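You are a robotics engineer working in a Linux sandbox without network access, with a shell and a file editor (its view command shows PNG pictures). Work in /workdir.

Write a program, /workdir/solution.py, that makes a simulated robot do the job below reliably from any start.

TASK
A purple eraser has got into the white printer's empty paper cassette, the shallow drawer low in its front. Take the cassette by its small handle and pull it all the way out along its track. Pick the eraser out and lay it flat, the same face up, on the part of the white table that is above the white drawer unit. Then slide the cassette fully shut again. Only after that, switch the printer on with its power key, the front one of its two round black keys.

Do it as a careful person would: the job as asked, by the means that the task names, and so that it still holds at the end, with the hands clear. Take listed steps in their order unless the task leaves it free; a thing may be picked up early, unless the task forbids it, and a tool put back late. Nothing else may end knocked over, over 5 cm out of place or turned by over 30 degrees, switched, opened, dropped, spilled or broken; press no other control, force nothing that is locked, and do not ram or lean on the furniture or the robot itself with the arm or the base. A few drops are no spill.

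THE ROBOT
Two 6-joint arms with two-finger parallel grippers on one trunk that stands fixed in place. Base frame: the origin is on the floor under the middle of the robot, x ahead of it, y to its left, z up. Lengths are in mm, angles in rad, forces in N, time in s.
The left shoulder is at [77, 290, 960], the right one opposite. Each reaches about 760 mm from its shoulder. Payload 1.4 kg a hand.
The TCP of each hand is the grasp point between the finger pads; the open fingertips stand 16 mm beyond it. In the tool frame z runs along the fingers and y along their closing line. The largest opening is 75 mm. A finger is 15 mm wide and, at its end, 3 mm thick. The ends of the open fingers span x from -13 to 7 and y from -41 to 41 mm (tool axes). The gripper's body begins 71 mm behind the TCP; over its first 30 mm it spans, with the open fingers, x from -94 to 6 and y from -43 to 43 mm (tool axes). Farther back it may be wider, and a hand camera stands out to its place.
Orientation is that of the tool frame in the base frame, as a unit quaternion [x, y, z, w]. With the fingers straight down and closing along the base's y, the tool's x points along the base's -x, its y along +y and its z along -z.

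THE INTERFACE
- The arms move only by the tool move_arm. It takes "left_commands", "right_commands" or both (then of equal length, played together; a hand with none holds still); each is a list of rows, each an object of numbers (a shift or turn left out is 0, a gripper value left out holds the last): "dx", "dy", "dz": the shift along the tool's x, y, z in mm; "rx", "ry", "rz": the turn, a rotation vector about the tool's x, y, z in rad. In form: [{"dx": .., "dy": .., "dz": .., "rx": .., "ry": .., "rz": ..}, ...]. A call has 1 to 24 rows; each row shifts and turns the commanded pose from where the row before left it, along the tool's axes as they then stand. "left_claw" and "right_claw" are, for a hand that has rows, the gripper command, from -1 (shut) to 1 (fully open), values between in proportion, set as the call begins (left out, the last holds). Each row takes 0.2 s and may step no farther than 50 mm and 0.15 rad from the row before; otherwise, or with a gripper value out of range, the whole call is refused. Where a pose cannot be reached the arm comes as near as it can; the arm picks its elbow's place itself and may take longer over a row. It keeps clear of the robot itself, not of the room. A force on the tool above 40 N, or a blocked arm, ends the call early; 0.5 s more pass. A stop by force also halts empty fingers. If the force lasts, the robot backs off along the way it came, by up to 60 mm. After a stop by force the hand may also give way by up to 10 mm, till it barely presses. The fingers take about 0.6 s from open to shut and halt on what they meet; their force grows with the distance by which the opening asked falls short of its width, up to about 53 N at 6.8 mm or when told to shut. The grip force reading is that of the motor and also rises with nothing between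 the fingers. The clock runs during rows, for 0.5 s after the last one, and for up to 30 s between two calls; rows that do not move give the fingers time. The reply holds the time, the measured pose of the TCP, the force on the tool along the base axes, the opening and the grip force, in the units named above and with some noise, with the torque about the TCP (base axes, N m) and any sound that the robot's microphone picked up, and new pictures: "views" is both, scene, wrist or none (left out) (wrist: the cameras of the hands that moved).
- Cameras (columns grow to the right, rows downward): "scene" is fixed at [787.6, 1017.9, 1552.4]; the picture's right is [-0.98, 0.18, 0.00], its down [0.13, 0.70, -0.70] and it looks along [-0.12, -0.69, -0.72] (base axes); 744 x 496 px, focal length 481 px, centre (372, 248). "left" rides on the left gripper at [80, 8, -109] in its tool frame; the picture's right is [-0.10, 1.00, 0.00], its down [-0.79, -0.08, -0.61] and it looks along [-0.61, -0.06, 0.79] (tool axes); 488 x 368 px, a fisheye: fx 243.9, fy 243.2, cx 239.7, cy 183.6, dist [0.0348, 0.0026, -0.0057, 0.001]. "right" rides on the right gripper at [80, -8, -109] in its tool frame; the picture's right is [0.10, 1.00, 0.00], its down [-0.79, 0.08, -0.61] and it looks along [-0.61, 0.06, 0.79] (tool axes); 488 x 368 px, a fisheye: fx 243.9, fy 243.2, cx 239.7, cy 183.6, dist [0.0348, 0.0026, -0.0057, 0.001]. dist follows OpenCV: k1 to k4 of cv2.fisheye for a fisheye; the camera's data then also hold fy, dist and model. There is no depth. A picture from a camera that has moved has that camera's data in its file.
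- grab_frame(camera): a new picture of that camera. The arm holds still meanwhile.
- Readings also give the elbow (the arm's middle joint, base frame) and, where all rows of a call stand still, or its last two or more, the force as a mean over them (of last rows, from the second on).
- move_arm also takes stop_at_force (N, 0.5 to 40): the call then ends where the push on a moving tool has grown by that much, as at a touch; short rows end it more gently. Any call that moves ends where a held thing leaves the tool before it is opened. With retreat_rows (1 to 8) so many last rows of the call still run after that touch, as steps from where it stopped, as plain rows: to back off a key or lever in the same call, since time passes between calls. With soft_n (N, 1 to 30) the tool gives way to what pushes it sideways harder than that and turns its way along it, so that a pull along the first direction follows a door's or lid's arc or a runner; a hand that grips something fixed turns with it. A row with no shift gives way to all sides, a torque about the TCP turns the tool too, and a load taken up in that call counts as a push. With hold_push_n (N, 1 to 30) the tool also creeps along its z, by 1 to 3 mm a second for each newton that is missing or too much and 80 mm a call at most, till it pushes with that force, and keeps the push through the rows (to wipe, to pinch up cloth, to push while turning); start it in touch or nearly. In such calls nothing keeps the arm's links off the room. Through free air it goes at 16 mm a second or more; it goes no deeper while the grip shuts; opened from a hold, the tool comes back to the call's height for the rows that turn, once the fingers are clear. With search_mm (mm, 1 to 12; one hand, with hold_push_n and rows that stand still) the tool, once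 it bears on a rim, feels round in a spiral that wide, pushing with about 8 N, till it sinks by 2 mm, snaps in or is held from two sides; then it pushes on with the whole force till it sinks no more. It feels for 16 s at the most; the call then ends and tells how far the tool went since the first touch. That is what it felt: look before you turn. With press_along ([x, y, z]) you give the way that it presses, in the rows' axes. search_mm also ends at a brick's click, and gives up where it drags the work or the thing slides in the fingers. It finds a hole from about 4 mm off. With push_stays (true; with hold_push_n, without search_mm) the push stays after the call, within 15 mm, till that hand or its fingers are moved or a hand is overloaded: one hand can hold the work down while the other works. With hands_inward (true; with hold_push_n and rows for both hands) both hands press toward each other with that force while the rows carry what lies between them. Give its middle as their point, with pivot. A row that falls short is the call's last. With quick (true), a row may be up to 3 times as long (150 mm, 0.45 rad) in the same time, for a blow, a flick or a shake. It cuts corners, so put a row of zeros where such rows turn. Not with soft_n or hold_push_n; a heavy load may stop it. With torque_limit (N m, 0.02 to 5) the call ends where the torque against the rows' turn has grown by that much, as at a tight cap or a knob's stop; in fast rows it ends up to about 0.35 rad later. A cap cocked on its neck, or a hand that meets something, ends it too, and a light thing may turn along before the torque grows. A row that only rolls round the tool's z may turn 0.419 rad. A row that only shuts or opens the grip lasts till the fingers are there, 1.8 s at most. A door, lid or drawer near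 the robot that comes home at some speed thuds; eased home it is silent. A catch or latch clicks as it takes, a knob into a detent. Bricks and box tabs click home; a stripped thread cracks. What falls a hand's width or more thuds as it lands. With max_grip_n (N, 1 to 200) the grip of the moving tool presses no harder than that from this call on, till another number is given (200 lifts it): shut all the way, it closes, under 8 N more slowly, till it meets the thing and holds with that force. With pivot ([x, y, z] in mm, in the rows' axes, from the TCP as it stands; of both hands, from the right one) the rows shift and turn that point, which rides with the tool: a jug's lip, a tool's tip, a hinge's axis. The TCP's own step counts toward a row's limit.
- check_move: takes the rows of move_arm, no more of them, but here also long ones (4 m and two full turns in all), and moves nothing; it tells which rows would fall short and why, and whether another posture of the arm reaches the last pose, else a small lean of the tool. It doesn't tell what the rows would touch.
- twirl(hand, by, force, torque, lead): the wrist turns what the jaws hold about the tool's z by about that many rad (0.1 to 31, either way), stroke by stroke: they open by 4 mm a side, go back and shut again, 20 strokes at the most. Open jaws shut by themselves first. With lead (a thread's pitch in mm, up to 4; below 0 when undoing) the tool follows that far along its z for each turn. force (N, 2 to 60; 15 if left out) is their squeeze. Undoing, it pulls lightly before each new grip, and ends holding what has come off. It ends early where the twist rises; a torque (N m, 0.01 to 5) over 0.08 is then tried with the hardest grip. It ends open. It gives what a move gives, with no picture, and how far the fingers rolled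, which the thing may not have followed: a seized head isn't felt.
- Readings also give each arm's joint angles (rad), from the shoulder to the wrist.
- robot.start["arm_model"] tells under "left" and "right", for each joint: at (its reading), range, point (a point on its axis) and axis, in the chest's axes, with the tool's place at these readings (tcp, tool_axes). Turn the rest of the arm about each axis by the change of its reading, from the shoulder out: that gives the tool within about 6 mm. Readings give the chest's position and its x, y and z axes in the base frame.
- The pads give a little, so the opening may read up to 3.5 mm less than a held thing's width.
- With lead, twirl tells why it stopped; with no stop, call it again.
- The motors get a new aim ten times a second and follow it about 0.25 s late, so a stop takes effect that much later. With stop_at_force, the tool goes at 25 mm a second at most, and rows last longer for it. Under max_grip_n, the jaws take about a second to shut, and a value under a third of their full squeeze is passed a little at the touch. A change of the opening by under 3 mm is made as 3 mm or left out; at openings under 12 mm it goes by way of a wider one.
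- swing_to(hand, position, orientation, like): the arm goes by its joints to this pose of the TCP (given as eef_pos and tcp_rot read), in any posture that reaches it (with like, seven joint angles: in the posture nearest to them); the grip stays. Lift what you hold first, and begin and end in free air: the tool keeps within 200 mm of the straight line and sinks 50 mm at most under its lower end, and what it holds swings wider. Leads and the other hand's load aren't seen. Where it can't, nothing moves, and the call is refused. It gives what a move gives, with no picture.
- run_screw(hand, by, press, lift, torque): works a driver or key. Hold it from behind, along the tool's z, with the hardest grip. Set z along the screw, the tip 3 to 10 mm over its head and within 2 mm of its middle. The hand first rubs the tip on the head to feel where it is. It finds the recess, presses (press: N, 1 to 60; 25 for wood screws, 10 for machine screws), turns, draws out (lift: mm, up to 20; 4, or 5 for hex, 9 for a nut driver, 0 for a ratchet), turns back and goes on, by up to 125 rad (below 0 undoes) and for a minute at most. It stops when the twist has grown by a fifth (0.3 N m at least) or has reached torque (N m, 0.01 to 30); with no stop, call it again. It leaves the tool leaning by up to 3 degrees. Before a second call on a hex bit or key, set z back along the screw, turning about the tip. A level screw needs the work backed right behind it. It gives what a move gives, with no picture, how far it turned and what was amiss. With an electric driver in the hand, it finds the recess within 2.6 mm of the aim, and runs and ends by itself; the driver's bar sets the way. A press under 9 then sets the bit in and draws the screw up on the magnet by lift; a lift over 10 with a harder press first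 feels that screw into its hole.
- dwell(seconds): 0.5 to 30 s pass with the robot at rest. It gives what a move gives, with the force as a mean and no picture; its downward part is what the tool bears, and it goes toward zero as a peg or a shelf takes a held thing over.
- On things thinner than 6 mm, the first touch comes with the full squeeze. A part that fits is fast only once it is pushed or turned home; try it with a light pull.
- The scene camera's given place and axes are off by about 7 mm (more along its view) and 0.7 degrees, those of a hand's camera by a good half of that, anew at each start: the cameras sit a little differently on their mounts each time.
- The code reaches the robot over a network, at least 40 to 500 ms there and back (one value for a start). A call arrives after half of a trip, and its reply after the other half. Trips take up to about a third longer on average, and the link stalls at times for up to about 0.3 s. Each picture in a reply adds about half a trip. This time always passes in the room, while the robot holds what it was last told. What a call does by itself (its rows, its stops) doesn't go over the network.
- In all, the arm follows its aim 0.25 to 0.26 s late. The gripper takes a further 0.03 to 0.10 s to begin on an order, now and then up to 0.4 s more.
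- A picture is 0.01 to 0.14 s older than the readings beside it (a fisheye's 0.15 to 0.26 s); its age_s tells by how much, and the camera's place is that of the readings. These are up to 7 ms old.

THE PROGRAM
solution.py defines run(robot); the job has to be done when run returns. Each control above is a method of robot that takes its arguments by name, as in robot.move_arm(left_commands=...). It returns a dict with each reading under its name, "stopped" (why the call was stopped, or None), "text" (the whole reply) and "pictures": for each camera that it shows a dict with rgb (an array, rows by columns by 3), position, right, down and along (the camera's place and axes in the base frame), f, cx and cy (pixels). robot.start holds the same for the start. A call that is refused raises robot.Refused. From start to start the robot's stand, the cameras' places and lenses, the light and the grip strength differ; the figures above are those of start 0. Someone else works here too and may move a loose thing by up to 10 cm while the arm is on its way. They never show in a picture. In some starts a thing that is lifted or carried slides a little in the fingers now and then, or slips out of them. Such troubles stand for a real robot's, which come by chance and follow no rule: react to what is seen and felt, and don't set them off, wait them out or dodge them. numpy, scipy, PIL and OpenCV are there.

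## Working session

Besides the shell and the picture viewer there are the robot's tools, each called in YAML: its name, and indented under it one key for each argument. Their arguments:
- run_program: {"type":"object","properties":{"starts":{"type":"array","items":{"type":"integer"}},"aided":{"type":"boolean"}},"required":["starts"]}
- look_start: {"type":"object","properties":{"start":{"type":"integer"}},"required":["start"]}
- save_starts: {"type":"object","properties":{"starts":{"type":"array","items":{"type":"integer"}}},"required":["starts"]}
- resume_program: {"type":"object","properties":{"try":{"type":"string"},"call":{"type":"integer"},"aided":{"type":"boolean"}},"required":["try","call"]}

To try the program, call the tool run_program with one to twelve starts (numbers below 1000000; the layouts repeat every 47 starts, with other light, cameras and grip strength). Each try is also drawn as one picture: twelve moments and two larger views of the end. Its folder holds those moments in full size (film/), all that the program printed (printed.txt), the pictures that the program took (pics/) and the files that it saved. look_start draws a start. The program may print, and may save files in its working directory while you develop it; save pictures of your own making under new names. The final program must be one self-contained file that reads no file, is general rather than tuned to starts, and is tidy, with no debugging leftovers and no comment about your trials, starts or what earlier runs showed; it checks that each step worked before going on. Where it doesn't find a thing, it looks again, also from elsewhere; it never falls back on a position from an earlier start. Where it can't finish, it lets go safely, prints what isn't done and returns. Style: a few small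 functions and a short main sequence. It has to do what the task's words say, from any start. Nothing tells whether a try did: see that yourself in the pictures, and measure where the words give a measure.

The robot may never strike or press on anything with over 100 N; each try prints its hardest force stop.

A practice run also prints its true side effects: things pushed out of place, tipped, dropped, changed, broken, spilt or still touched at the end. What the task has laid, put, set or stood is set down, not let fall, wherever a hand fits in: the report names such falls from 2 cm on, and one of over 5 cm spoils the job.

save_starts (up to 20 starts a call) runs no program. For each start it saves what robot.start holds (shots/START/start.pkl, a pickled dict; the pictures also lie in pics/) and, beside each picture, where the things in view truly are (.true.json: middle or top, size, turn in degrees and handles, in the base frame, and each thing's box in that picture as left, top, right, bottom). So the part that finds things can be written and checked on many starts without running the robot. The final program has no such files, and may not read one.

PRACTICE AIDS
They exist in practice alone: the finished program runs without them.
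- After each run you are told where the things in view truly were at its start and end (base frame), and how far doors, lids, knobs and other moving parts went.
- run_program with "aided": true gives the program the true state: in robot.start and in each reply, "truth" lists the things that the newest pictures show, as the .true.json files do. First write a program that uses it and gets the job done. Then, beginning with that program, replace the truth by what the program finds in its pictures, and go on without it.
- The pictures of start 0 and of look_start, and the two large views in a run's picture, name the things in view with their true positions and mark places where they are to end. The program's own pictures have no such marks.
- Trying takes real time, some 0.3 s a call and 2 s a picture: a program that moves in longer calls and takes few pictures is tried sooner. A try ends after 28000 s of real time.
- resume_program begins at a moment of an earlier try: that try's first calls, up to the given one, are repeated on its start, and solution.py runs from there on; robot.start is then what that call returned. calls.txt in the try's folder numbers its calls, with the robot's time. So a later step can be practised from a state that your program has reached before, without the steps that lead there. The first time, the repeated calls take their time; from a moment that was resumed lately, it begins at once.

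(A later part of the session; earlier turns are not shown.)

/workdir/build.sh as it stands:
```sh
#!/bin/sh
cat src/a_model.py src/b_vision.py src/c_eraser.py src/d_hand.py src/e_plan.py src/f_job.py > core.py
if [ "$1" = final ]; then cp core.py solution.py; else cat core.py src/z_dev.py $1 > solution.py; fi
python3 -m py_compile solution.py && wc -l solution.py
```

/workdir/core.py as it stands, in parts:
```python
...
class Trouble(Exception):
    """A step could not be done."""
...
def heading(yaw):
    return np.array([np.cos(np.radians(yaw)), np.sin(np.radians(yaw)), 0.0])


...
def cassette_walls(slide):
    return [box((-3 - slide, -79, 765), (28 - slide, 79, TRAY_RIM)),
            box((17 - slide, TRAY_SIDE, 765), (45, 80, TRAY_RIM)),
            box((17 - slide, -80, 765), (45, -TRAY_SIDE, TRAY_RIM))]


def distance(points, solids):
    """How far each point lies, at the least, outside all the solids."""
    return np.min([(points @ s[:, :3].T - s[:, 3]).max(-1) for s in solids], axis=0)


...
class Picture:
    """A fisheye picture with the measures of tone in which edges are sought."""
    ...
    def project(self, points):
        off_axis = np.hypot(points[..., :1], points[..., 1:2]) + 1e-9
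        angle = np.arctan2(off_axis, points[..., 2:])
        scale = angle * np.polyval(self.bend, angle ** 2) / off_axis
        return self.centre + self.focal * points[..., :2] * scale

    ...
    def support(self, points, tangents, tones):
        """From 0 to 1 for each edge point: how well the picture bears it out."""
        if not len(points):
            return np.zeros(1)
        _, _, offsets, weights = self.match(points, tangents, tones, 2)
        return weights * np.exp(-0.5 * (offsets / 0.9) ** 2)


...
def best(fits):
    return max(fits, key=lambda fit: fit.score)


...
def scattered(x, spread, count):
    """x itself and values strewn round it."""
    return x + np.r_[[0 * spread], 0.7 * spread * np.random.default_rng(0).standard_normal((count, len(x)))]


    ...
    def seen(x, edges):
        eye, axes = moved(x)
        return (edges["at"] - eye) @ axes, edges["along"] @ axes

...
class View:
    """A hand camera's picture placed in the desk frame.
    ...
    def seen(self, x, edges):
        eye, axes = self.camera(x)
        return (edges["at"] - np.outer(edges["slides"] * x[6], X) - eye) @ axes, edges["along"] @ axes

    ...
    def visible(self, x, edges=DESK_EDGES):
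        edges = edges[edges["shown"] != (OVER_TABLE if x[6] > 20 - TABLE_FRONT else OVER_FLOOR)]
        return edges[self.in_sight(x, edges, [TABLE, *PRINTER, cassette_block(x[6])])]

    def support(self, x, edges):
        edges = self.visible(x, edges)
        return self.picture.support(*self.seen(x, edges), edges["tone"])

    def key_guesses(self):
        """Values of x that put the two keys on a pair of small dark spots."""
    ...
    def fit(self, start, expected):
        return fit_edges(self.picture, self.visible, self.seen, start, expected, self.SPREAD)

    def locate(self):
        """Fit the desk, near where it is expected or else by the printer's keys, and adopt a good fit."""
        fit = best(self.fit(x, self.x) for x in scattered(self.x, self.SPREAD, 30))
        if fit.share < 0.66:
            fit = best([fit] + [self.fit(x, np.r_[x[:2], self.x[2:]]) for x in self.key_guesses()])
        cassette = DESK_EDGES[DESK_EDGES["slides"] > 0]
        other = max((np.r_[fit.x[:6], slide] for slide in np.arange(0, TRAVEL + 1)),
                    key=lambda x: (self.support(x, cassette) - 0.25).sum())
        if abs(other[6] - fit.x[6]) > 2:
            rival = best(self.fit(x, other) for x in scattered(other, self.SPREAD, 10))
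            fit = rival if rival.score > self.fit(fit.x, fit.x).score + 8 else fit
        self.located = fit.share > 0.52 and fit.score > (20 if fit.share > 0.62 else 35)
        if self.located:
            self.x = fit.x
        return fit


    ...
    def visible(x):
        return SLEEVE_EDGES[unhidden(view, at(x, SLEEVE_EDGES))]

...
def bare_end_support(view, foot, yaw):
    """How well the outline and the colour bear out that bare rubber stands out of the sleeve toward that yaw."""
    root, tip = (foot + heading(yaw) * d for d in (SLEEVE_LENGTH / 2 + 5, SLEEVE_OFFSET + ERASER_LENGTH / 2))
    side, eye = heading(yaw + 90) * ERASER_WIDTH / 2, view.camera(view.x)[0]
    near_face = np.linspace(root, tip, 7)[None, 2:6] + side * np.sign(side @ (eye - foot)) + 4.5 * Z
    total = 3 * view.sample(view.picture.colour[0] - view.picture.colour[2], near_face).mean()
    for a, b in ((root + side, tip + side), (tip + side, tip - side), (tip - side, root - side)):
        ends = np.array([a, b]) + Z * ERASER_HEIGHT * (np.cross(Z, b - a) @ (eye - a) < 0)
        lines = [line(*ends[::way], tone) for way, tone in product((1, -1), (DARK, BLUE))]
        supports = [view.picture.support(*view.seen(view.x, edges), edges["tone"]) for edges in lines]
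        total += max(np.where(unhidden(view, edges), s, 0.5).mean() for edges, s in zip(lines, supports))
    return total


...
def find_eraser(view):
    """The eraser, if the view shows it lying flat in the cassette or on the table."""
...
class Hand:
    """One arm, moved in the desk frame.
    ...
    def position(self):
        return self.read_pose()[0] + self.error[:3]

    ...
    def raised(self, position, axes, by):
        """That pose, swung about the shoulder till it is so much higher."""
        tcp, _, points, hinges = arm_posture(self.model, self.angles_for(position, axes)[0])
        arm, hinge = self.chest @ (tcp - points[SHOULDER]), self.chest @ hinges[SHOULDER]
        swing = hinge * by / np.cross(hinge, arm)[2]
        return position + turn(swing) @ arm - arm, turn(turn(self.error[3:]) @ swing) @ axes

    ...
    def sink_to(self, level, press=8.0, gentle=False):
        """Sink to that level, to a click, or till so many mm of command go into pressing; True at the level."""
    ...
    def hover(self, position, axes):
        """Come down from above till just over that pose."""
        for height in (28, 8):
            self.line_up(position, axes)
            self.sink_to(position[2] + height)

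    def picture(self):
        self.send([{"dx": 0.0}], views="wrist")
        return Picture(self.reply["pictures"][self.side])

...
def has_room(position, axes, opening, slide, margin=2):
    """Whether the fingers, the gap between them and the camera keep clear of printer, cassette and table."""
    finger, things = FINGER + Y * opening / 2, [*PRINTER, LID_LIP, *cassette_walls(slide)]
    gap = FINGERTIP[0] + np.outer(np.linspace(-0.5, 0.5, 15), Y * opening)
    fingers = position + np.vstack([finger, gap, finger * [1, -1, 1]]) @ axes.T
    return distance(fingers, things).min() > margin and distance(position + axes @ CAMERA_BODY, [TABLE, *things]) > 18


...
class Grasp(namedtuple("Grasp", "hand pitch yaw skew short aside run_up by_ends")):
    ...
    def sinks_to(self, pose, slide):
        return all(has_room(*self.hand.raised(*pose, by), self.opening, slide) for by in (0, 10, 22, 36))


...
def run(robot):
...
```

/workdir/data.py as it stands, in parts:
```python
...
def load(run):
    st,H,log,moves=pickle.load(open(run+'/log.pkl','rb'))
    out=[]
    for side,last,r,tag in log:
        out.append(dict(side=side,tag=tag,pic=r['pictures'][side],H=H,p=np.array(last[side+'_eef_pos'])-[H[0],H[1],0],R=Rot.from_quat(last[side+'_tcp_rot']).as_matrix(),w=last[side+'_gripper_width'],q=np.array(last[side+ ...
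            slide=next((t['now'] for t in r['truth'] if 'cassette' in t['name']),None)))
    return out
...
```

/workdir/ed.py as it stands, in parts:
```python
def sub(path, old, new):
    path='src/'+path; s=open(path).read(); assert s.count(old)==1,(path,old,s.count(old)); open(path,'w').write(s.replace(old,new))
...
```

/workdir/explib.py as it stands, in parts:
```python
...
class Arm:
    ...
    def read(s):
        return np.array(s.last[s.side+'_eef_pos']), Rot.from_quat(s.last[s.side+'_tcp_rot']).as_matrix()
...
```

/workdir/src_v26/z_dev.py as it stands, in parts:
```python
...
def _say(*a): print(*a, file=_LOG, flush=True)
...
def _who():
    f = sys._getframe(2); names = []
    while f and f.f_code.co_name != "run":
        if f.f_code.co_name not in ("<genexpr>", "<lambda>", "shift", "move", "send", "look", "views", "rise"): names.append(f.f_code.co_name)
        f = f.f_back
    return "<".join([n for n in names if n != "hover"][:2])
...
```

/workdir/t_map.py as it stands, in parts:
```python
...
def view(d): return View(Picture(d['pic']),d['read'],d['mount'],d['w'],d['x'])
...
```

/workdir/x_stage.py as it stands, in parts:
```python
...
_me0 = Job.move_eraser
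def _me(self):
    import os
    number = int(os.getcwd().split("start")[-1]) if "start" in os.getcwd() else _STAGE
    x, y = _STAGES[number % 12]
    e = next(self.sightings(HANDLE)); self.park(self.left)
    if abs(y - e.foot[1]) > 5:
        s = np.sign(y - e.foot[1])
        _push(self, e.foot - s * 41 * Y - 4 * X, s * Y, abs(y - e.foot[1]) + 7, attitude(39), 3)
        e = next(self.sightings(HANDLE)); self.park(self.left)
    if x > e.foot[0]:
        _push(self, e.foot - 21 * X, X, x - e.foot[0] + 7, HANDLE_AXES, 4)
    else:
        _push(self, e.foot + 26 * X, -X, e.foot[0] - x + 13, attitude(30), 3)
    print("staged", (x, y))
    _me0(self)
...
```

```bash
cd /workdir; cat > e1.py <<'E'
from ed import sub, between
sub('d_hand.py','''            self.sink_to(position[2] + height)

''','''            self.sink_to(position[2] + height)
        if self.position[2] > position[2] + 18:
            raise Trouble(f"the {self.side} hand meets something on its way down")

''')
sub('e_plan.py','''        return all(has_room(*self.hand.raised(*pose, by), self.opening, slide) for by in (0, 10, 22, 36))''',
'''        return all(has_room(*self.hand.raised(*pose, by), self.opening, slide, 2 + by / 10) for by in range(0, 50, 10))''')
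sub('b_vision.py','''        """Fit the desk, near where it is expected or else by the printer's keys, and adopt a good fit."""''',
'''        """Fit the desk near where it is expected, else farther off and by the printer's keys; adopt a good fit."""''')
sub('b_vision.py','''            fit = best([fit] + [self.fit(x, np.r_[x[:2], self.x[2:]]) for x in self.key_guesses()])
''','''            fit = best([fit, *(self.fit(x, self.x) for x in scattered(self.x, 2 * self.SPREAD, 150)),
                        *(self.fit(x, np.r_[x[:2], self.x[2:]]) for x in self.key_guesses())])
''')
sub('b_vision.py','''        self.located = fit.share > 0.52 and fit.score > (20 if fit.share > 0.62 else 35)
''','''        likely = fit.share > 0.62 or np.linalg.norm(fit.x[:3] - self.x[:3]) < 10
        self.located = fit.share > 0.52 and fit.score > (20 if likely else 35)
''')
sub('c_eraser.py','''    side, eye = heading(yaw + 90)''','''    if distance(np.linspace(root, tip, 7)[:5] + 6 * Z, cassette_walls(view.x[6])).min() < -1:
        return -np.inf
    side, eye = heading(yaw + 90)''')
E
python3 e1.py; rm e1.py
cat >> src/z_dev.py <<'E'
_hover = Hand.hover
def hover(self, position, axes):
    try: _hover(self, position, axes)
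    finally: _say("   HOVER", _who(), round(self.position[2] - position[2], 1))
Hand.hover = hover
E
./build.sh; awk 'length>120' core.py
time OMP_NUM_THREADS=1 OPENBLAS_NUM_THREADS=1 python3 t_wide.py
time OMP_NUM_THREADS=1 OPENBLAS_NUM_THREADS=1 python3 t_cov2.py 270 40 core
```

```text
1161 solution.py
([np.False_, np.False_, np.False_, np.False_], (1.255742689, 1.10863887, 1.7348052599999995, 0.3188238600000002))
[0.8611111111111112, 0.9444444444444444, 0.9444444444444444, 0.9444444444444444] [1.  1.1 1.7 0.3]
(616, -133) 270.0 core max time 11
  32 -                  -                  -                  -                  -                  -                  -                 
  22 -                  MrEp45y0s11a-4     MrEp45y0s11a0      MrEp60y0s11a0      MrEp60y0s11a4      -                  -                 
  12 -                  MrEp45y0s0a-4      MrEp45y0s0a0       MrEp45y0s8a0       MrEp45y0s8a0       MrEp45y-5s4a4      -                 
   2 -                  MrEp39y0s0a-4      RrEp36y0s0a0       RrEp48y0s-4a0      RrEp48y0s-4a0      MrEp39y-5s0a4      -                 
  -8 -                  MrEp39y0s0a-4      RrEp36y0s0a0       RrEp36y0s0a0       RrEp36y0s0a0       MrEp39y-5s0a4      -                 
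 -18 MrWp39y75s0a4      MrEp39y0s0a-4      RrEp36y0s0a0       RrEp36y0s0a0       RrEp36y0s0a0       MrEp39y-5s0a4      MrWp45y-52s18a-4  
 -28 SlWp54y-65s-15a0   SlWp54y-65s0a0     SlWp54y-60s0a0     RrEp36y0s0a0       RrEp36y0s0a0       RrWp36y80s0a0      RrWp39y80s-15a0   
(666, -83) 270.0 core max time 22
  32 -                  -                  -                  -                  -                  -                  -                 
  22 -                  MrEp57y0s8a-4      MrEp57y0s8a0       MrEp60y0s11a0      MrEp60y0s11a4      -                  -                 
  12 -                  MrEp54y0s0a-4      MrEp51y0s0a0       MrEp45y0s8a0       MrEp45y0s8a0       MrEp45y-5s4a4      -                 
   2 -                  MrEp51y0s0a-4      RrEp48y5s-4a0      RrEp48y0s-4a0      RrEp48y0s-4a0      MrEp45y-5s0a4      -                 
  -8 -                  MrEp48y0s0a-4      RrEp48y0s-4a0      RrEp42y0s-4a0      RrEp42y0s-4a0      MrEp42y-5s0a4      -                 
 -18 MrWp54y65s0a4      MrEp45y0s0a-4      RrEp45y0s-4a0      RrEp39y0s-4a0      RrEp39y0s-4a0      MrEp39y-5s0a4      -                 
 -28 SlWp60y-60s-15a0   MrWp51y65s0a0      RrEp42y0s-4a0      RrEp39y0s-4a0      RrEp39y0s-4a0      MrWp48y65s-15a0    MrWp48y65s-15a0   
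real	0m18.204s
user	0m26.128s
sys	0m0.244s

real	3m27.666s
user	6m35.933s
sys	0m0.136s
```

```bash
cd /workdir; cat > t_reg.py <<'E'
import pickle,glob,sys,numpy as np
import core, solution_v26 as old
from multiprocessing import Pool
np.set_printoptions(precision=1,suppress=True,linewidth=160)
def one(run):
    out=[]; L=pickle.load(open(run+'/looks.pkl','rb'))
    for i,d in enumerate(L):
        if d['ok'] and d['share']>0.68 and not ('pick' in d['who'] or 'sightings' in d['who']): continue
        v=core.View(core.Picture(d['pic']),d['read'],d['mount'],d['w'],d['x0'])
        if d['ok'] and d['share']>0.68: v.x=d['x']; v.located=True
        else:
            f=v.locate(); dx=f.x-d['x']
            if v.located!=d['ok'] or np.abs(dx[[0,1,2,6]]).max()>2: out.append(f"{run[5:]} {i} {d['who']} {d['ok']} {d['score']:.0f} {d['share']:.2f} -> {v.located} {f.score:.0f} {f.share:.2f} d {dx[[0,1,2,6]]}")
        if 'pick' in d['who'] or 'sightings' in d['who']:
            a,b=old.find_eraser(v),core.find_eraser(v)
            if (a is None) or (b is None) or abs(a.yaw-b.yaw)>1: out.append(f"{run[5:]} {i} {d['who']} ER {a and (a.foot,round(a.yaw))} -> {b and (b.foot,round(b.yaw))}")
    return out,len(L)
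if __name__=='__main__':
    runs=[r for r in sorted(glob.glob('runs/02[5-9]_start*')+glob.glob('runs/03*_start*')) if glob.glob(r+'/looks.pkl')]
    with Pool(2) as p: R=p.map(one,runs,1)
    print(sum(r[1] for r in R),'looks'); print('\n'.join(l for r in R for l in r[0]))
E
time OMP_NUM_THREADS=1 OPENBLAS_NUM_THREADS=1 python3 t_reg.py
```

```text
426 looks
025_start268872 27 pick<try_moving False 30 0.60 -> True 30 0.60 d [-0.  0. -0.  0.]
025_start268872 29 pick<try_moving False 31 0.59 -> True 31 0.59 d [0. 0. 0. 0.]
025_start3003 27 pick<try_moving False 32 0.54 -> True 32 0.54 d [ 0.  -0.2  0.2  0.3]
031_start300 13 pick<try_moving False 31 0.57 -> True 31 0.57 d [0. 0. 0. 0.]
031_start300 15 pick<try_moving False 30 0.57 -> True 31 0.57 d [-0.  -0.1  0.  -0. ]
031_start301 13 pick<try_moving ER (array([-22.2,  65.1, 769. ]), 91) -> (array([-22. ,  43.5, 769. ]), 271)
031_start302 1 find_unit False 40 0.43 -> True 149 0.81 d [ -7.7 -13.3  16.5   4.6]
031_start302 2 find_unit False 40 0.42 -> True 145 0.78 d [-9.5 11.1  5.   1.5]
031_start302 3 find_unit False 31 0.38 -> True 141 0.79 d [-8.1  9.1  3.   1.3]
031_start302 4 find_unit False 32 0.38 -> True 138 0.72 d [-7.9  5.   3.5  3.5]
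031_start302 5 find_unit False 62 0.49 -> True 153 0.78 d [ -1.7 -11.3   4.6   1.1]
031_start306 13 pick<try_moving False 32 0.60 -> True 32 0.60 d [-0.1 -0.2  0.1  0.2]
031_start307 12 look_from<sightings ER None -> None
031_start307 22 look_from<look_at_handle True 106 0.55 -> True 108 0.56 d [-1.5  7.1  3.1 -1.3]
031_start307 23 look_from<look_at_handle True 96 0.55 -> True 105 0.56 d [-0.5  6.9  2.4 -2. ]
031_start309 19 look_from<switch_on False 29 0.60 -> True 29 0.60 d [0. 0. 0. 0.]
031_start309 20 look_from<switch_on False 27 0.57 -> True 27 0.57 d [ 0.1 -0.  -0.1  0. ]
031_start309 22 look_from<switch_on False 29 0.60 -> True 29 0.60 d [0. 0. 0. 0.]
031_start309 23 look_from<switch_on False 28 0.59 -> True 28 0.59 d [0. 0. 0. 0.]
real	1m27.023s
user	2m36.261s
sys	0m0.454s
```

```bash
cd /workdir; n=$(grep -an "LOOK 20 " runs/031_start307/dev.txt | head -1 | cut -d: -f1); sed -n "$((n-1)),$((n+62))p" runs/031_start307/dev.txt | grep -av "take_handle<set" | cut -c1-140
python3 - <<'E'
import pickle,numpy as np,cv2,sys
sys.path.insert(0,'/workdir')
from core import *
from PIL import Image
L=pickle.load(open('/workdir/runs/031_start307/looks.pkl','rb'))
ims=[]
for i in (21,22):
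    d=L[i]; v=View(Picture(d['pic']),d['read'],d['mount'],d['w'],d['x'])
    im=np.array(Image.fromarray(d['pic']['rgb']).resize((976,736),Image.LANCZOS))
    e=v.visible(v.x); p=v.picture.project(v.seen(v.x,e)[0]); s=v.picture.support(*v.seen(v.x,e),e['tone'])
    for q,w in zip(p,s): cv2.circle(im,tuple(np.int32(q*2+1)),2,(0,255,0) if w>.5 else (255,0,0),-1)
    ims.append(im)
Image.fromarray(np.hstack(ims)).save('/workdir/pics/f031.png')
E
```

```text
310.8 r look_from<look_at_handle cmd [ 29.3  -0.4 -68.7] got [ 30.9   1.5 -68.2] at [-172.4    1.9  840.1] F [-2. -1.  2.] w 18.8 0.0 el 2.1
   LOOK 20 True 102.0 0.55 x [-658.1   65.6  -22.6] [1.5 1.6 1. ] 105.4 moved [13.4 -3.2 -7.5] [ 0.1 -1.8 -1.6]
314.0 r look_from<look_at_handle cmd [ 21.8   1.2 -24.8] got [ 22.1   0.3 -23.5] at [-136.9   -0.9  809.1] F [-6. -4.  2.] w 18.8 0.0 el 2.0
   LOOK 21 True 92.0 0.55 x [-656.2   65.9  -20.8] [1.7 1.7 1. ] 102.4 moved [1.9 0.3 1.8] [0.2 0.1 0. ]
322.7 r grip<take_handle cmd [0. 0. 0.] got [0.1 0.1 0.2] at [-105.9    0.4  780.8] F [-3. -1.  2.] w 0.0 44.3 el 1.904  
   TROUBLE the handle was missed
324.5 r grip<set_cassette cmd [0. 0. 0.] got [0.1 0.1 0.1] at [-105.8    0.5  780.9] F [-4. -1.  1.] w 19.1 0.1 el 1.904  
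325.9 r set_cassette<move_eraser cmd [-17.7   0.   17.7] got [-14.1  -0.4   9.6] at [-119.9    0.1  790.5] F [ 6.  3. -4.] w 19.1 0.0 el 1.9
326.9 r look_from<look_at_handle cmd [-31.9  -0.1  35. ] got [-33.2   2.   37.2] at [-153.1    2.1  827.7] F [ 5.  2. -3.] w 19.1 0.0 el 2.0
   LOOK 22 True 106.0 0.55 x [-654.7   63.7  -23.3] [1.5 1.6 0.6] 103.0 moved [ 1.5 -2.2 -2.5] [-0.2 -0.1 -0.3]
330.1 r look_from<look_at_handle cmd [ 16.9  -0.  -17.3] got [ 12.7  -1.8 -12.6] at [-139.    -1.8  812.5] F [-6. -3.  3.] w 19.1 0.1 el 2.0
   LOOK 23 True 96.0 0.55 x [-656.9   65.7  -21. ] [1.6 1.7 1. ] 103.1 moved [-2.2  2.   2.3] [0.1 0.  0.4]
338.5 r grip<take_handle cmd [0. 0. 0.] got [ 0.6  0.7 -0.3] at [-108.2    1.3  779.4] F [-2. -1.  1.] w 0.0 44.7 el 1.909  
   TROUBLE the handle was missed
340.3 r grip<set_cassette cmd [0. 0. 0.] got [0.3 0.1 0.3] at [-107.9    1.4  779.7] F [-2. -2.  2.] w 19.1 0.1 el 1.908  
341.7 r set_cassette<move_eraser cmd [-17.7  -0.   17.7] got [-14.    0.   11.5] at [-121.9    1.4  791.2] F [ 4.  2. -2.] w 19.1 0.0 el 1.9
342.7 r look_from<look_at_handle cmd [-30.7  -1.4  34.3] got [-30.6  -0.3  35.8] at [-152.5    1.1  827. ] F [ 3.  2. -3.] w 19.1 0.0 el 2.0
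   LOOK 24 True 110.0 0.57 x [-655.8   70.3  -20.2] [ 1.2  2.1 -0.7] 101.5 moved [1.2 4.6 0.8] [-0.4  0.4 -1.7]
345.7 r look_from<look_at_handle cmd [ 18.3  -5.7 -19.7] got [ 15.6  -7.5 -13. ] at [-136.    -1.8  814.5] F [-5. -2.  4.] w 19.1 0.0 el 2.0
   LOOK 25 True 105.0 0.56 x [-658.1   74.1  -17.8] [ 1.4  2.3 -0.6] 101.2 moved [-2.3  3.8  2.4] [0.2 0.2 0.1]
354.9 r grip<take_handle cmd [0. 0. 0.] got [ 1.1 -0.1  0.9] at [-105.2   -1.5  780.3] F [-5. -2.  2.] w 5.2 58.2 el 1.934  
355.9 r run_cassette<set_cassette cmd [-17.8  -0.   -0. ] got [-8.8  2.4  0.8] at [-114.     0.9  781.1] F [ 7.  3. -0.] w 5.2 57.8 el 1.988
356.9 r run_cassette<set_cassette cmd [-4. -0. -0.] got [-4.5  0.1 -0.2] at [-118.5    1.   780.9] F [ 4.  2. -0.] w 5.2 58.5 el 2.007  
357.9 r run_cassette<set_cassette cmd [-4.  0.  0.] got [-3.4  0.5  0.2] at [-121.9    1.5  781.1] F [9. 2. 1.] w 5.2 57.8 el 2.021  
358.9 r run_cassette<set_cassette cmd [-4. -0.  0.] got [-1.1 -0.6 -0.1] at [-123.     0.9  781. ] F [11.  4. -4.] w 5.2 58.0 el 2.04  
359.9 r run_cassette<set_cassette cmd [-4.  0.  0.] got [-1.8 -1.4  0.3] at [-124.8   -0.5  781.3] F [11.  2. -2.] w 5.2 57.5 el 2.054  
360.9 r run_cassette<set_cassette cmd [-4. -0.  0.] got [-2.1 -1.1 -0.1] at [-126.9   -1.6  781.2] F [12.  3. -1.] w 5.2 58.8 el 2.068  
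361.9 r run_cassette<set_cassette cmd [-4.  0. -0.] got [-2.1 -1.5  0.3] at [-129.    -3.1  781.5] F [12.  2. -1.] w 5.2 58.1 el 2.079  
362.8 r run_cassette<set_cassette cmd [-4.  0.  0.] got [-3.9 -3.   0. ] at [-132.9   -6.1  781.5] F [12.  2. -2.] w 5.2 57.9 el 2.1  
363.6 r run_cassette<set_cassette cmd [ 3. -0.  0.] got [ 0.  -0.2 -0.2] at [-132.9   -6.3  781.3] F [ 8.  0. -2.] w 5.2 57.9 el 2.1  
365.4 r grip<set_cassette cmd [0. 0. 0.] got [-7.   4.8 -4. ] at [-139.9   -1.5  777.3] F [ 5.  1. -5.] w 19.1 0.3 el 2.103  
366.8 r set_cassette<move_eraser cmd [-17.7   0.   17.7] got [-22.3   0.9  15.6] at [-162.2   -0.6  792.9] F [ 2. -1. -3.] w 19.1 0.0 el 2.1
367.6 r look_from<look_at_handle cmd [-12.3   0.6  32.6] got [-10.6   0.7  36.2] at [-172.8    0.1  829.1] F [ 3.  1. -3.] w 19.1 0.1 el 2.1
   LOOK 26 True 170.0 0.77 x [-660.6   73.4  -12. ] [ 1.5  3.2 -0.6] 124.6 moved [-2.5 -0.7  5.8] [0.1 0.9 0. ]
370.4 r rise_to<park cmd [ 9.1  5.5 45.2] got [ 4.9  3.2 38.3] at [-170.4    2.5  873.1] F [ 5.  2. -4.] w 19.1 0.1 el 2.203  
371.2 r rise_to<park cmd [0.9 0.5 6.9] got [ 1.2 -0.1  7.9] at [-169.2    2.4  881. ] F [ 3.  1. -3.] w 19.1 0.0 el 2.203  
374.8 r park<set_cassette cmd [-241.1  -80.5  -44.2] got [-164.1 -225.8   65.1] at [-333.3 -223.4  946.1] F [ 0.  1. -1.] w 75.1 0.0 el 2.04
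377.2 l look_from<sightings cmd [ 287.7 -184.5 -110.6] got [ 224.3 -283.   -51.1] at [-122.6   93.7  906.7] F [-12.   7.  -2.] w 75.1 0.2 el
   LOOK 27 True 164.0 0.77 x [-668.6   86.3    1. ] [-2.3  0.7  1.8] 124.9 moved [13.8  8.1 -1.3] [ 0.  -0.1 -1.6]
   ERASER Eraser(foot=array([-37.9,   2.1, 769. ]), yaw=np.float64(189.0137762636469), lettered=np.True_)
   PLAN [-38.   2.] 189 left [ 54. -21. -30.  15.   0.   0.   0.] to [ 10. 553.] 2s
382.3 l pick<try_moving cmd [  40.7 -117.6  -21.8] got [  60.7 -110.9   -0.1] at [-47.5  -9.5 905.1] F [-12.  10.  -0.] w 55.1 0.0 el 0.946 
383.5 l pick<try_moving cmd [ -2.    3.2 -58.9] got [ -2.6   0.1 -54.8] at [-50.1  -9.4 850.3] F [ 1. -0.  2.] w 55.1 0.1 el 0.946  
   LOOK 28 True 96.0 0.75 x [-667.3   86.7   -1. ] [-2.6  0.4 -0. ] 124.5 moved [ 1.4  0.4 -2. ] [-0.3 -0.3 -1.8]
   ERASER Eraser(foot=array([-36.7,   4. , 769. ]), yaw=np.float64(189.05669966013218), lettered=np.True_)
385.7 l line_up<pick cmd [-1.1  4.1  0.8] got [-0.2  4.7 -0.2] at [-48.6  -3.  847. ] F [ 2. -1. -1.] w 55.1 0.1 el 0.92  
386.5 l line_up<pick cmd [-1.  -0.6  0.7] got [-0.5 -1.3  0.6] at [-49.1  -4.3 847.6] F [-6.  5.  1.] w 55.1 0.2 el 0.915  
387.7 l sink_to<pick cmd [ -3.    2.3 -21.6] got [ -2.4   2.  -15.6] at [-51.5  -2.3 832. ] F [-1. -0.  3.] w 55.1 0.0 el 0.918  
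388.7 l sink_to<pick cmd [ -1.9   1.5 -12.3] got [ -2.6   1.5 -15. ] at [-54.1  -0.8 817. ] F [-4.  4.  1.] w 55.1 0.0 el 0.916  
389.5 l sink_to<pick cmd [-0.6  0.4 -3.3] got [-0.8  0.4 -2.8] at [-54.9  -0.4 814.2] F [-3.  2.  1.] w 55.1 0.1 el 0.916  
390.3 l sink_to<pick cmd [-0.5  0.4 -2.7] got [ 0.   0.1 -0.5] at [-54.9  -0.3 813.7] F [ 0. -1.  2.] w 55.1 0.0 el 0.92  
391.2 l sink_to<pick cmd [-0.4  0.3 -2.2] got [-0.8  1.2 -6.5] at [-55.7   0.9 807.2] F [ 2. -2. -0.] w 55.1 0.2 el 0.911  
```

View /workdir/pics/f031.png

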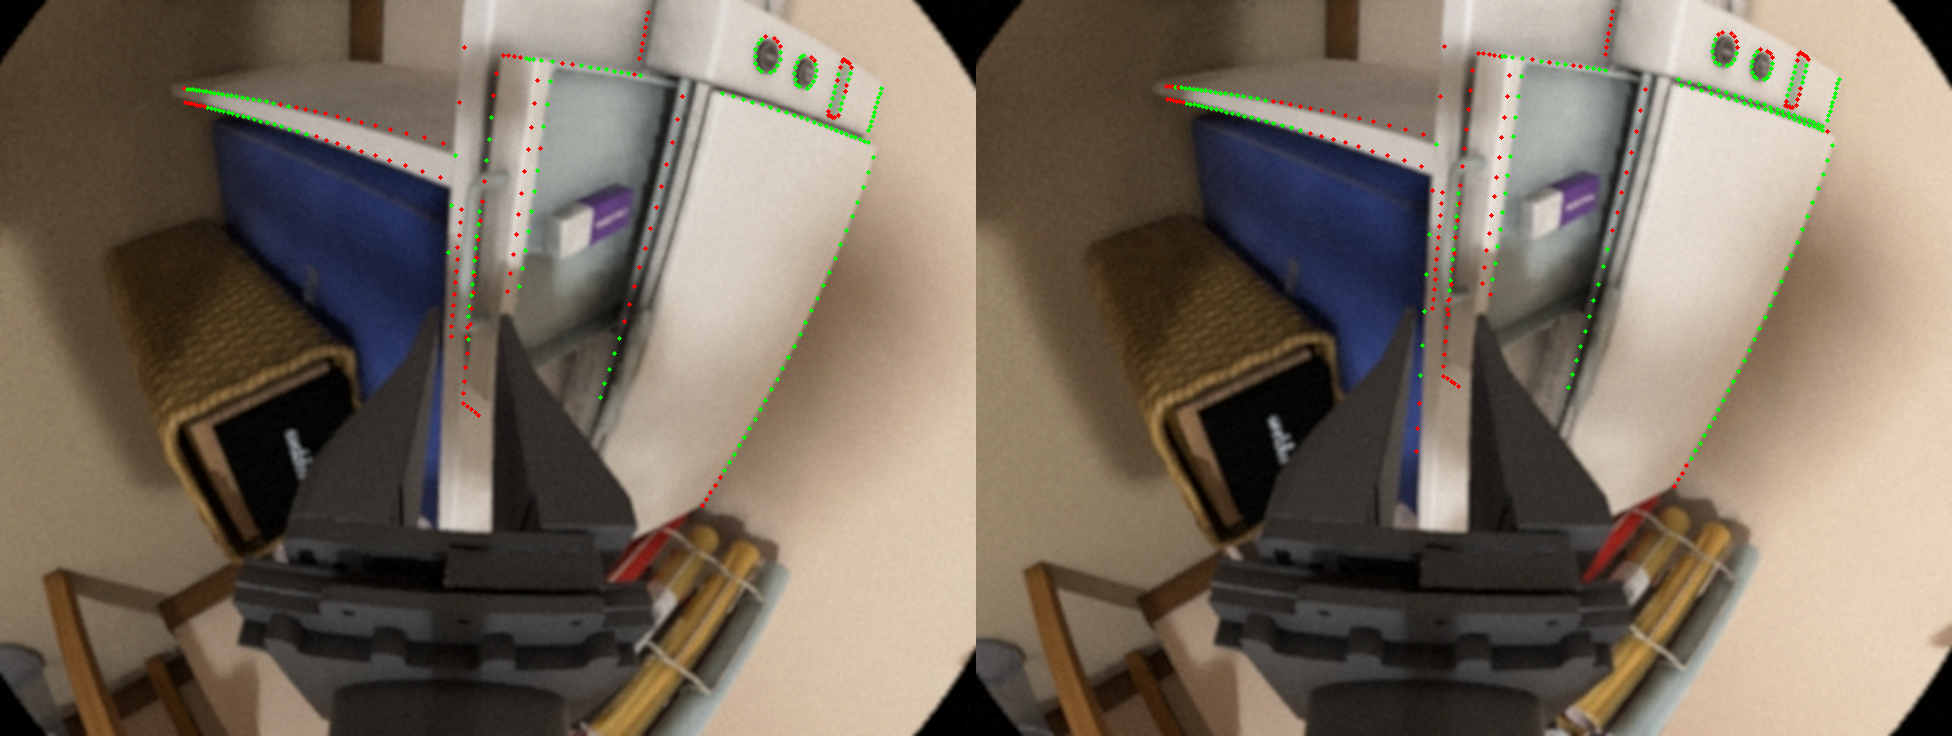

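```bash
cd /workdir; grep -a "LOOK 1[789] " runs/031_start307/dev.txt | cut -c1-140; cat > t_w3.py <<'E'
from t_wide import *
L=pickle.load(open('runs/031_start307/looks.pkl','rb'))
for i in range(19,27):
    d=L[i]; v=View(Picture(d['pic']),d['read'],d['mount'],d['w'],d['x0'])
    F=[]
    for s in range(80,126,3):
        e=np.r_[(L[18]['x'] if d['side']=='right' else d['x0'])[:6],s]
        F.append(best(v.fit(x,e) for x in scattered(e,v.SPREAD*[1,1,1,.5,.5,.5,.5],25)))
    F.sort(key=lambda f:-f.score)
    print(i,d['side'],round(d['score']),[(round(f.score),round(float(f.share),2),f.x[[0,1,2,6]].round().tolist()) for f in F[:3]])
E
OMP_NUM_THREADS=1 python3 t_w3.py
```

```text
   LOOK 17 True 146.0 0.7 x [-680.2   76.8    0.1] [-2.4  0.6  3.4] 119.4 moved [-12.2  -9.7  -0.6] [-0.1 -0.1  1.7]
   LOOK 18 True 50.0 0.54 x [-671.5   68.7  -15.1] [1.4 3.4 2.6] 120.6 moved [-12.6  -4.6  -1. ] [-0.3  0.3  2.4]
   LOOK 19 True 127.0 0.64 x [-682.5   78.2    2.3] [-2.3  0.8  3.4] 110.2 moved [-2.2  1.3  2.2] [ 0.1  0.2 -0. ]
19 left 127 [(132, 0.64, [-682.0, 78.0, 2.0, 109.0]), (131, 0.64, [-681.0, 78.0, 1.0, 109.0]), (131, 0.64, [-682.0, 78.0, 2.0, 110.0])]
20 right 102 [(107, 0.57, [-657.0, 73.0, -20.0, 100.0]), (106, 0.56, [-656.0, 73.0, -20.0, 100.0]), (104, 0.56, [-656.0, 73.0, -20.0, 99.0])]
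21 right 92 [(105, 0.58, [-646.0, 67.0, -11.0, 83.0]), (104, 0.58, [-645.0, 67.0, -11.0, 83.0]), (98, 0.56, [-648.0, 67.0, -18.0, 91.0])]
22 right 106 [(104, 0.55, [-656.0, 64.0, -23.0, 103.0]), (103, 0.55, [-655.0, 64.0, -23.0, 103.0]), (102, 0.55, [-655.0, 64.0, -23.0, 102.0])]
23 right 96 [(101, 0.56, [-645.0, 66.0, -12.0, 83.0]), (101, 0.56, [-645.0, 66.0, -12.0, 83.0]), (97, 0.54, [-658.0, 73.0, -19.0, 119.0])]
24 right 110 [(109, 0.57, [-656.0, 71.0, -20.0, 101.0]), (109, 0.57, [-656.0, 70.0, -20.0, 101.0]), (108, 0.57, [-656.0, 70.0, -20.0, 101.0])]
25 right 105 [(103, 0.56, [-661.0, 75.0, -18.0, 103.0]), (103, 0.56, [-661.0, 75.0, -18.0, 104.0]), (103, 0.56, [-659.0, 74.0, -18.0, 101.0])]
26 right 170 [(169, 0.77, [-661.0, 73.0, -12.0, 125.0]), (168, 0.77, [-661.0, 73.0, -12.0, 124.0]), (167, 0.77, [-660.0, 73.0, -12.0, 124.0])]
```

```bash
cd /workdir; n=$(grep -an "PLAN" runs/031_start307/dev.txt | head -1 | cut -d: -f1); m=$(grep -an "LOOK 19 " runs/031_start307/dev.txt | head -1 | cut -d: -f1);  sed -n "$((n-2)),${m}p" runs/031_start307/dev.txt | grep -av "line_up\|sink_to\|park\|rise_to" | sed 's/<try_moving//; s/  */ /g' | cut -c1-125
```

```text
 LOOK 13 True 191.0 0.8 x [-668.1 84.8 2. ] [-2.7 0.1 1.4] 124.9 moved [-0. -1.9 0.9] [-0.4 -0.7 -0.3]
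 ERASER Eraser(foot=array([ 24.7, 47.6, 769. ]), yaw=np.float64(304.1458718666829), lettered=np.False_)
 PLAN [25. 48.] 304 swing 5s
153.1 r swing_out cmd [ 126.5 241. -239.4] got [321.7 229.1 -45.7] at [ -5.8 5.2 904.9] F [-6. -3. 1.] w 0.0 44.4 el 1.627 
154.3 r look_from<swing_out cmd [ 0.4 2. -57.7] got [ 1.5 2.7 -51.9] at [ -4.3 7.9 853. ] F [-7. -3. 2.] w 0.0 45.2 el 1.583 
 LOOK 14 True 86.0 0.74 x [-659.1 73.5 -13.9] [1.8 3.1 0.1] 124.7 moved [ 1. -0.4 -1.6] [ 0.4 -0.2 0.5]
167.1 r swing_out cmd [-4.1 -2.8 -8. ] got [-1.2 -0.2 -2.2] at [-16.5 4. 790.2] F [ 0. -1. 0.] w 0.0 44.4 el 1.585 
168.2 r swing_out cmd [ 9.1 -2.6 -5.8] got [ 5. -2.7 -9.7] at [-11.5 1.3 780.5] F [-7. -2. 3.] w 0.0 44.5 el 1.536 
169.8 r swing_out cmd [16.1 0.1 3.8] got [16.4 -0.2 2.8] at [ 4.9 1.1 783.3] F [-6. -2. 3.] w 0.0 44.7 el 1.443 
171.2 r swing_out cmd [11.6 0.3 1.1] got [12.2 -0.8 1.8] at [ 17.1 0.3 785.1] F [-2. -0. 2.] w 0.0 44.5 el 1.372 
173.0 r swing_out cmd [-0.5 20.3 -0.7] got [ 1.4 10.3 -2.3] at [ 18.5 10.6 782.8] F [-7. -5. 3.] w 0.0 44.8 el 1.318 
174.2 r swing_out cmd [-4. 10. 1.6] got [-0.5 1.3 0.7] at [ 18. 11.9 783.5] F [ 2. -2. 2.] w 0.0 43.9 el 1.318 
176.0 r swing_out cmd [-21.3 3. 0.9] got [-16.4 1. -2. ] at [ 1.6 12.9 781.5] F [ 9. 0. -3.] w 0.0 44.4 el 1.454 
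177.8 r swing_out cmd [-23.7 2.5 2.7] got [-30.3 15.5 -0.2] at [-28.7 28.4 781.3] F [ 6. 2. -2.] w 0.0 44.7 el 1.571 
179.2 r swing_out cmd [-10.7 -6.5 3.1] got [-13.8 -3.3 0. ] at [-42.5 25.1 781.3] F [ 6. 1. -2.] w 0.0 44.1 el 1.646 
180.6 r swing_out cmd [-11.1 9.3 3.2] got [-12.9 7.5 0.6] at [-55.4 32.6 781.9] F [ 5. 2. -2.] w 0.0 44.3 el 1.695 
182.2 r swing_out cmd [-11.8 -15. 9.2] got [-13.6 -13.6 6.5] at [-69. 19. 788.4] F [ 7. 3. -4.] w 0.0 44.3 el 1.792 
190.8 l look_from<sightings cmd [ 280.3 -190.6 -114.7] got [ 213.5 -286.5 -60.7] at [-122.2 95.2 905.3] F [-9. 5. -1.] w 75.1
 LOOK 15 True 162.0 0.75 x [-668.1 86.5 0.7] [-2.3 0.7 1.8] 125.1 moved [ 0. 1.7 -1.3] [0.4 0.7 0.3]
 ERASER Eraser(foot=array([ 27. , 44.8, 769. ]), yaw=np.float64(328.9998894195808), lettered=np.False_)
 PLAN [27. 45.] 329 swing 4s
202.2 r swing_out cmd [ 120.3 243.8 -238.4] got [320.6 231.2 -37.4] at [ -5.8 8. 911.4] F [-6. -3. 1.] w 0.0 43.5 el 1.62 
203.6 r look_from<swing_out cmd [ 0.8 3. -64.2] got [ 2. 4.7 -60.3] at [ -3.8 12.7 851.1] F [-7. -3. 2.] w 0.0 43.6 el 1.566 
 LOOK 16 True 92.0 0.74 x [-658.9 73.4 -14.1] [1.8 3.1 0.2] 124.4 moved [ 0.2 -0.1 -0.2] [-0. -0. 0.1]
213.9 r swing_out cmd [-1.4 -0.6 -8.7] got [-2.4 -0.7 -8.9] at [-20.4 5. 784.2] F [-5. -3. 3.] w 0.0 44.1 el 1.585 
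215.2 r swing_out cmd [13. 0. 0.2] got [13.4 0.3 2.3] at [ -7. 5.3 786.5] F [-5. -2. 2.] w 0.0 43.7 el 1.515 
216.4 r swing_out cmd [11.6 -0.2 -2.1] got [11.9 0.4 -3.2] at [ 4.9 5.7 783.3] F [-8. -3. 2.] w 0.0 43.8 el 1.435 
217.6 r swing_out cmd [11.7 -0.6 1.1] got [11.3 -1.1 0.8] at [ 16.2 4.6 784.1] F [-6. -2. 2.] w 0.0 43.5 el 1.367 
219.8 r swing_out cmd [ 0.4 31.3 0.3] got [ 2. 8.2 -1. ] at [ 18.2 12.8 783.1] F [-11. -7. 6.] w 0.0 43.7 el 1.279 
221.8 r swing_out cmd [10.8 22.9 0.8] got [12.6 6.5 -1.9] at [ 30.8 19.3 781.2] F [-3. -5. 5.] w 0.0 43.4 el 1.171 
223.6 r swing_out cmd [-20.9 1.2 3.3] got [-8.8 -0.2 0.4] at [ 22. 19.1 781.6] F [ 5. -1. -1.] w 0.0 43.4 el 1.332 
226.2 r swing_out cmd [-36. -4.6 1.8] got [-50. 25.9 0.3] at [-28. 45. 781.9] F [ 7. 3. -5.] w 0.0 44.0 el 1.532 
228.2 r swing_out cmd [ -8.6 -26.1 2. ] got [-12.7 -23. -0.6] at [-40.7 22. 781.3] F [ 4. 2. -3.] w 0.0 44.0 el 1.641 
230.0 r swing_out cmd [-16.4 12.4 3.2] got [-16.5 10.6 0.7] at [-57.2 32.6 782. ] F [ 5. 2. -3.] w 0.0 43.7 el 1.705 
231.6 r swing_out cmd [-11.8 -15. 9.2] got [-13.5 -11.9 9.5] at [-70.7 20.7 791.5] F [ 4. 4. -3.] w 0.0 43.1 el 1.808 
240.2 l look_from<sightings cmd [ 276.8 -195.5 -113.6] got [ 207.3 -290.5 -58.3] at [-125. 93.6 904.4] F [-10. 5. -2.] w 75.1
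 LOOK 17 True 146.0 0.7 x [-680.2 76.8 0.1] [-2.4 0.6 3.4] 119.4 moved [-12.2 -9.7 -0.6] [-0.1 -0.1 1.7]
 ERASER Eraser(foot=array([ 23.6, 46.1, 769. ]), yaw=np.float64(219.6556653821556), lettered=np.False_)
 PLAN [24. 46.] 220 right [ 60. 10. -30. 15. 0. 56. 0.] to [-30. 3.] 1s
247.4 r pick cmd [ 260.7 205.3 -173.1] got [302.5 227.8 -38.6] at [-25.5 5. 910.1] F [-2. -2. 3.] w 55.1 0.1 el 1.665 
248.8 r pick cmd [ -1.3 1. -64.4] got [ -1.7 -0.5 -64.2] at [-27.2 4.5 845.9] F [-5. -3. 2.] w 55.1 0.0 el 1.644 
 LOOK 18 True 50.0 0.54 x [-671.5 68.7 -15.1] [1.4 3.4 2.6] 120.6 moved [-12.6 -4.6 -1. ] [-0.3 0.3 2.4]
 ERASER Eraser(foot=array([ 22.5, 47.5, 769. ]), yaw=np.float64(221.09021345057775), lettered=np.True_)
262.6 r pick cmd [-1.1 -2.3 -6.2] got [-1.9 -2.2 -6.7] at [-43.5 0.3 783.4] F [-3. -2. 3.] w 55.1 0.0 el 1.56 
264.1 r pick cmd [15.3 11.8 0.5] got [16. 9.8 -0.5] at [-27.5 10.1 782.9] F [-5. -2. 2.] w 55.1 0.1 el 1.445 
265.8 r pick cmd [13.8 14.1 1. ] got [13.3 14.9 0.3] at [-14.2 25. 783.2] F [-5. -3. 2.] w 55.1 0.1 el 1.312 
267.3 r pick cmd [14.9 11.3 0.7] got [15.2 11.2 0.6] at [ 1. 36.2 783.8] F [-8. -4. 2.] w 55.1 0.1 el 1.162 
272.7 r grip<pick cmd [0. 0. 0.] got [-0.1 0.9 0.3] at [ 1.5 37.6 784. ] F [-0. 0. 2.] w 21.2 25.3 el 1.152 
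275.7 r pick cmd [-43.5 -36. 14.1] got [-45.4 -35.3 1.1] at [-43.9 2.3 785.1] F [ 5. 3. -3.] w 20.9 29.2 el 1.548 
276.7 r carry cmd [-5.5 0. 0. ] got [-4.4 -1.4 -0.3] at [-48.3 0.9 784.8] F [ 5. 2. -2.] w 20.9 29.2 el 1.574 
279.4 r glide<carry cmd [-10.3 -4.5 -0.7] got [-9.9 -3.9 0.2] at [-54.8 -1.2 810.3] F [ 8. 4. -4.] w 20.9 28.6 el 1.635 
292.5 r grip<let_go cmd [0. 0. 0.] got [ 0.1 -0.3 0. ] at [-54.9 -0.7 782.5] F [-2. -0. 2.] w 37.1 0.1 el 1.641 
301.3 l look_from<sightings cmd [ 284.9 -185.8 -109.6] got [ 222.4 -281.1 -51.3] at [-120.9 95.8 906.3] F [-13. 7. -2.] w 75.
 LOOK 19 True 127.0 0.64 x [-682.5 78.2 2.3] [-2.3 0.8 3.4] 110.2 moved [-2.2 1.3 2.2] [ 0.1 0.2 -0. ]
```

```bash
cd /workdir; python3 - <<'E'
s=open('x_stage.py').read()
s=s.replace('''    if abs(y - e.foot[1]) > 5:''','''    if e.foot[0] > -40: print("not staged", e.foot); return _me0(self)
    if abs(y - e.foot[1]) > 5:''')
s=s.replace('''    if x > e.foot[0]:''','''    if e.foot[0] > -40: print("half staged", e.foot); return _me0(self)
    if x > e.foot[0]:''')
open('x_stage.py','w').write(s)
E
./build.sh final; cp solution.py solution_v27.py; rm -rf src_v27; cp -r src src_v27; ./build.sh x_stage.py
```

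```text
1101 solution.py
1197 solution.py
```

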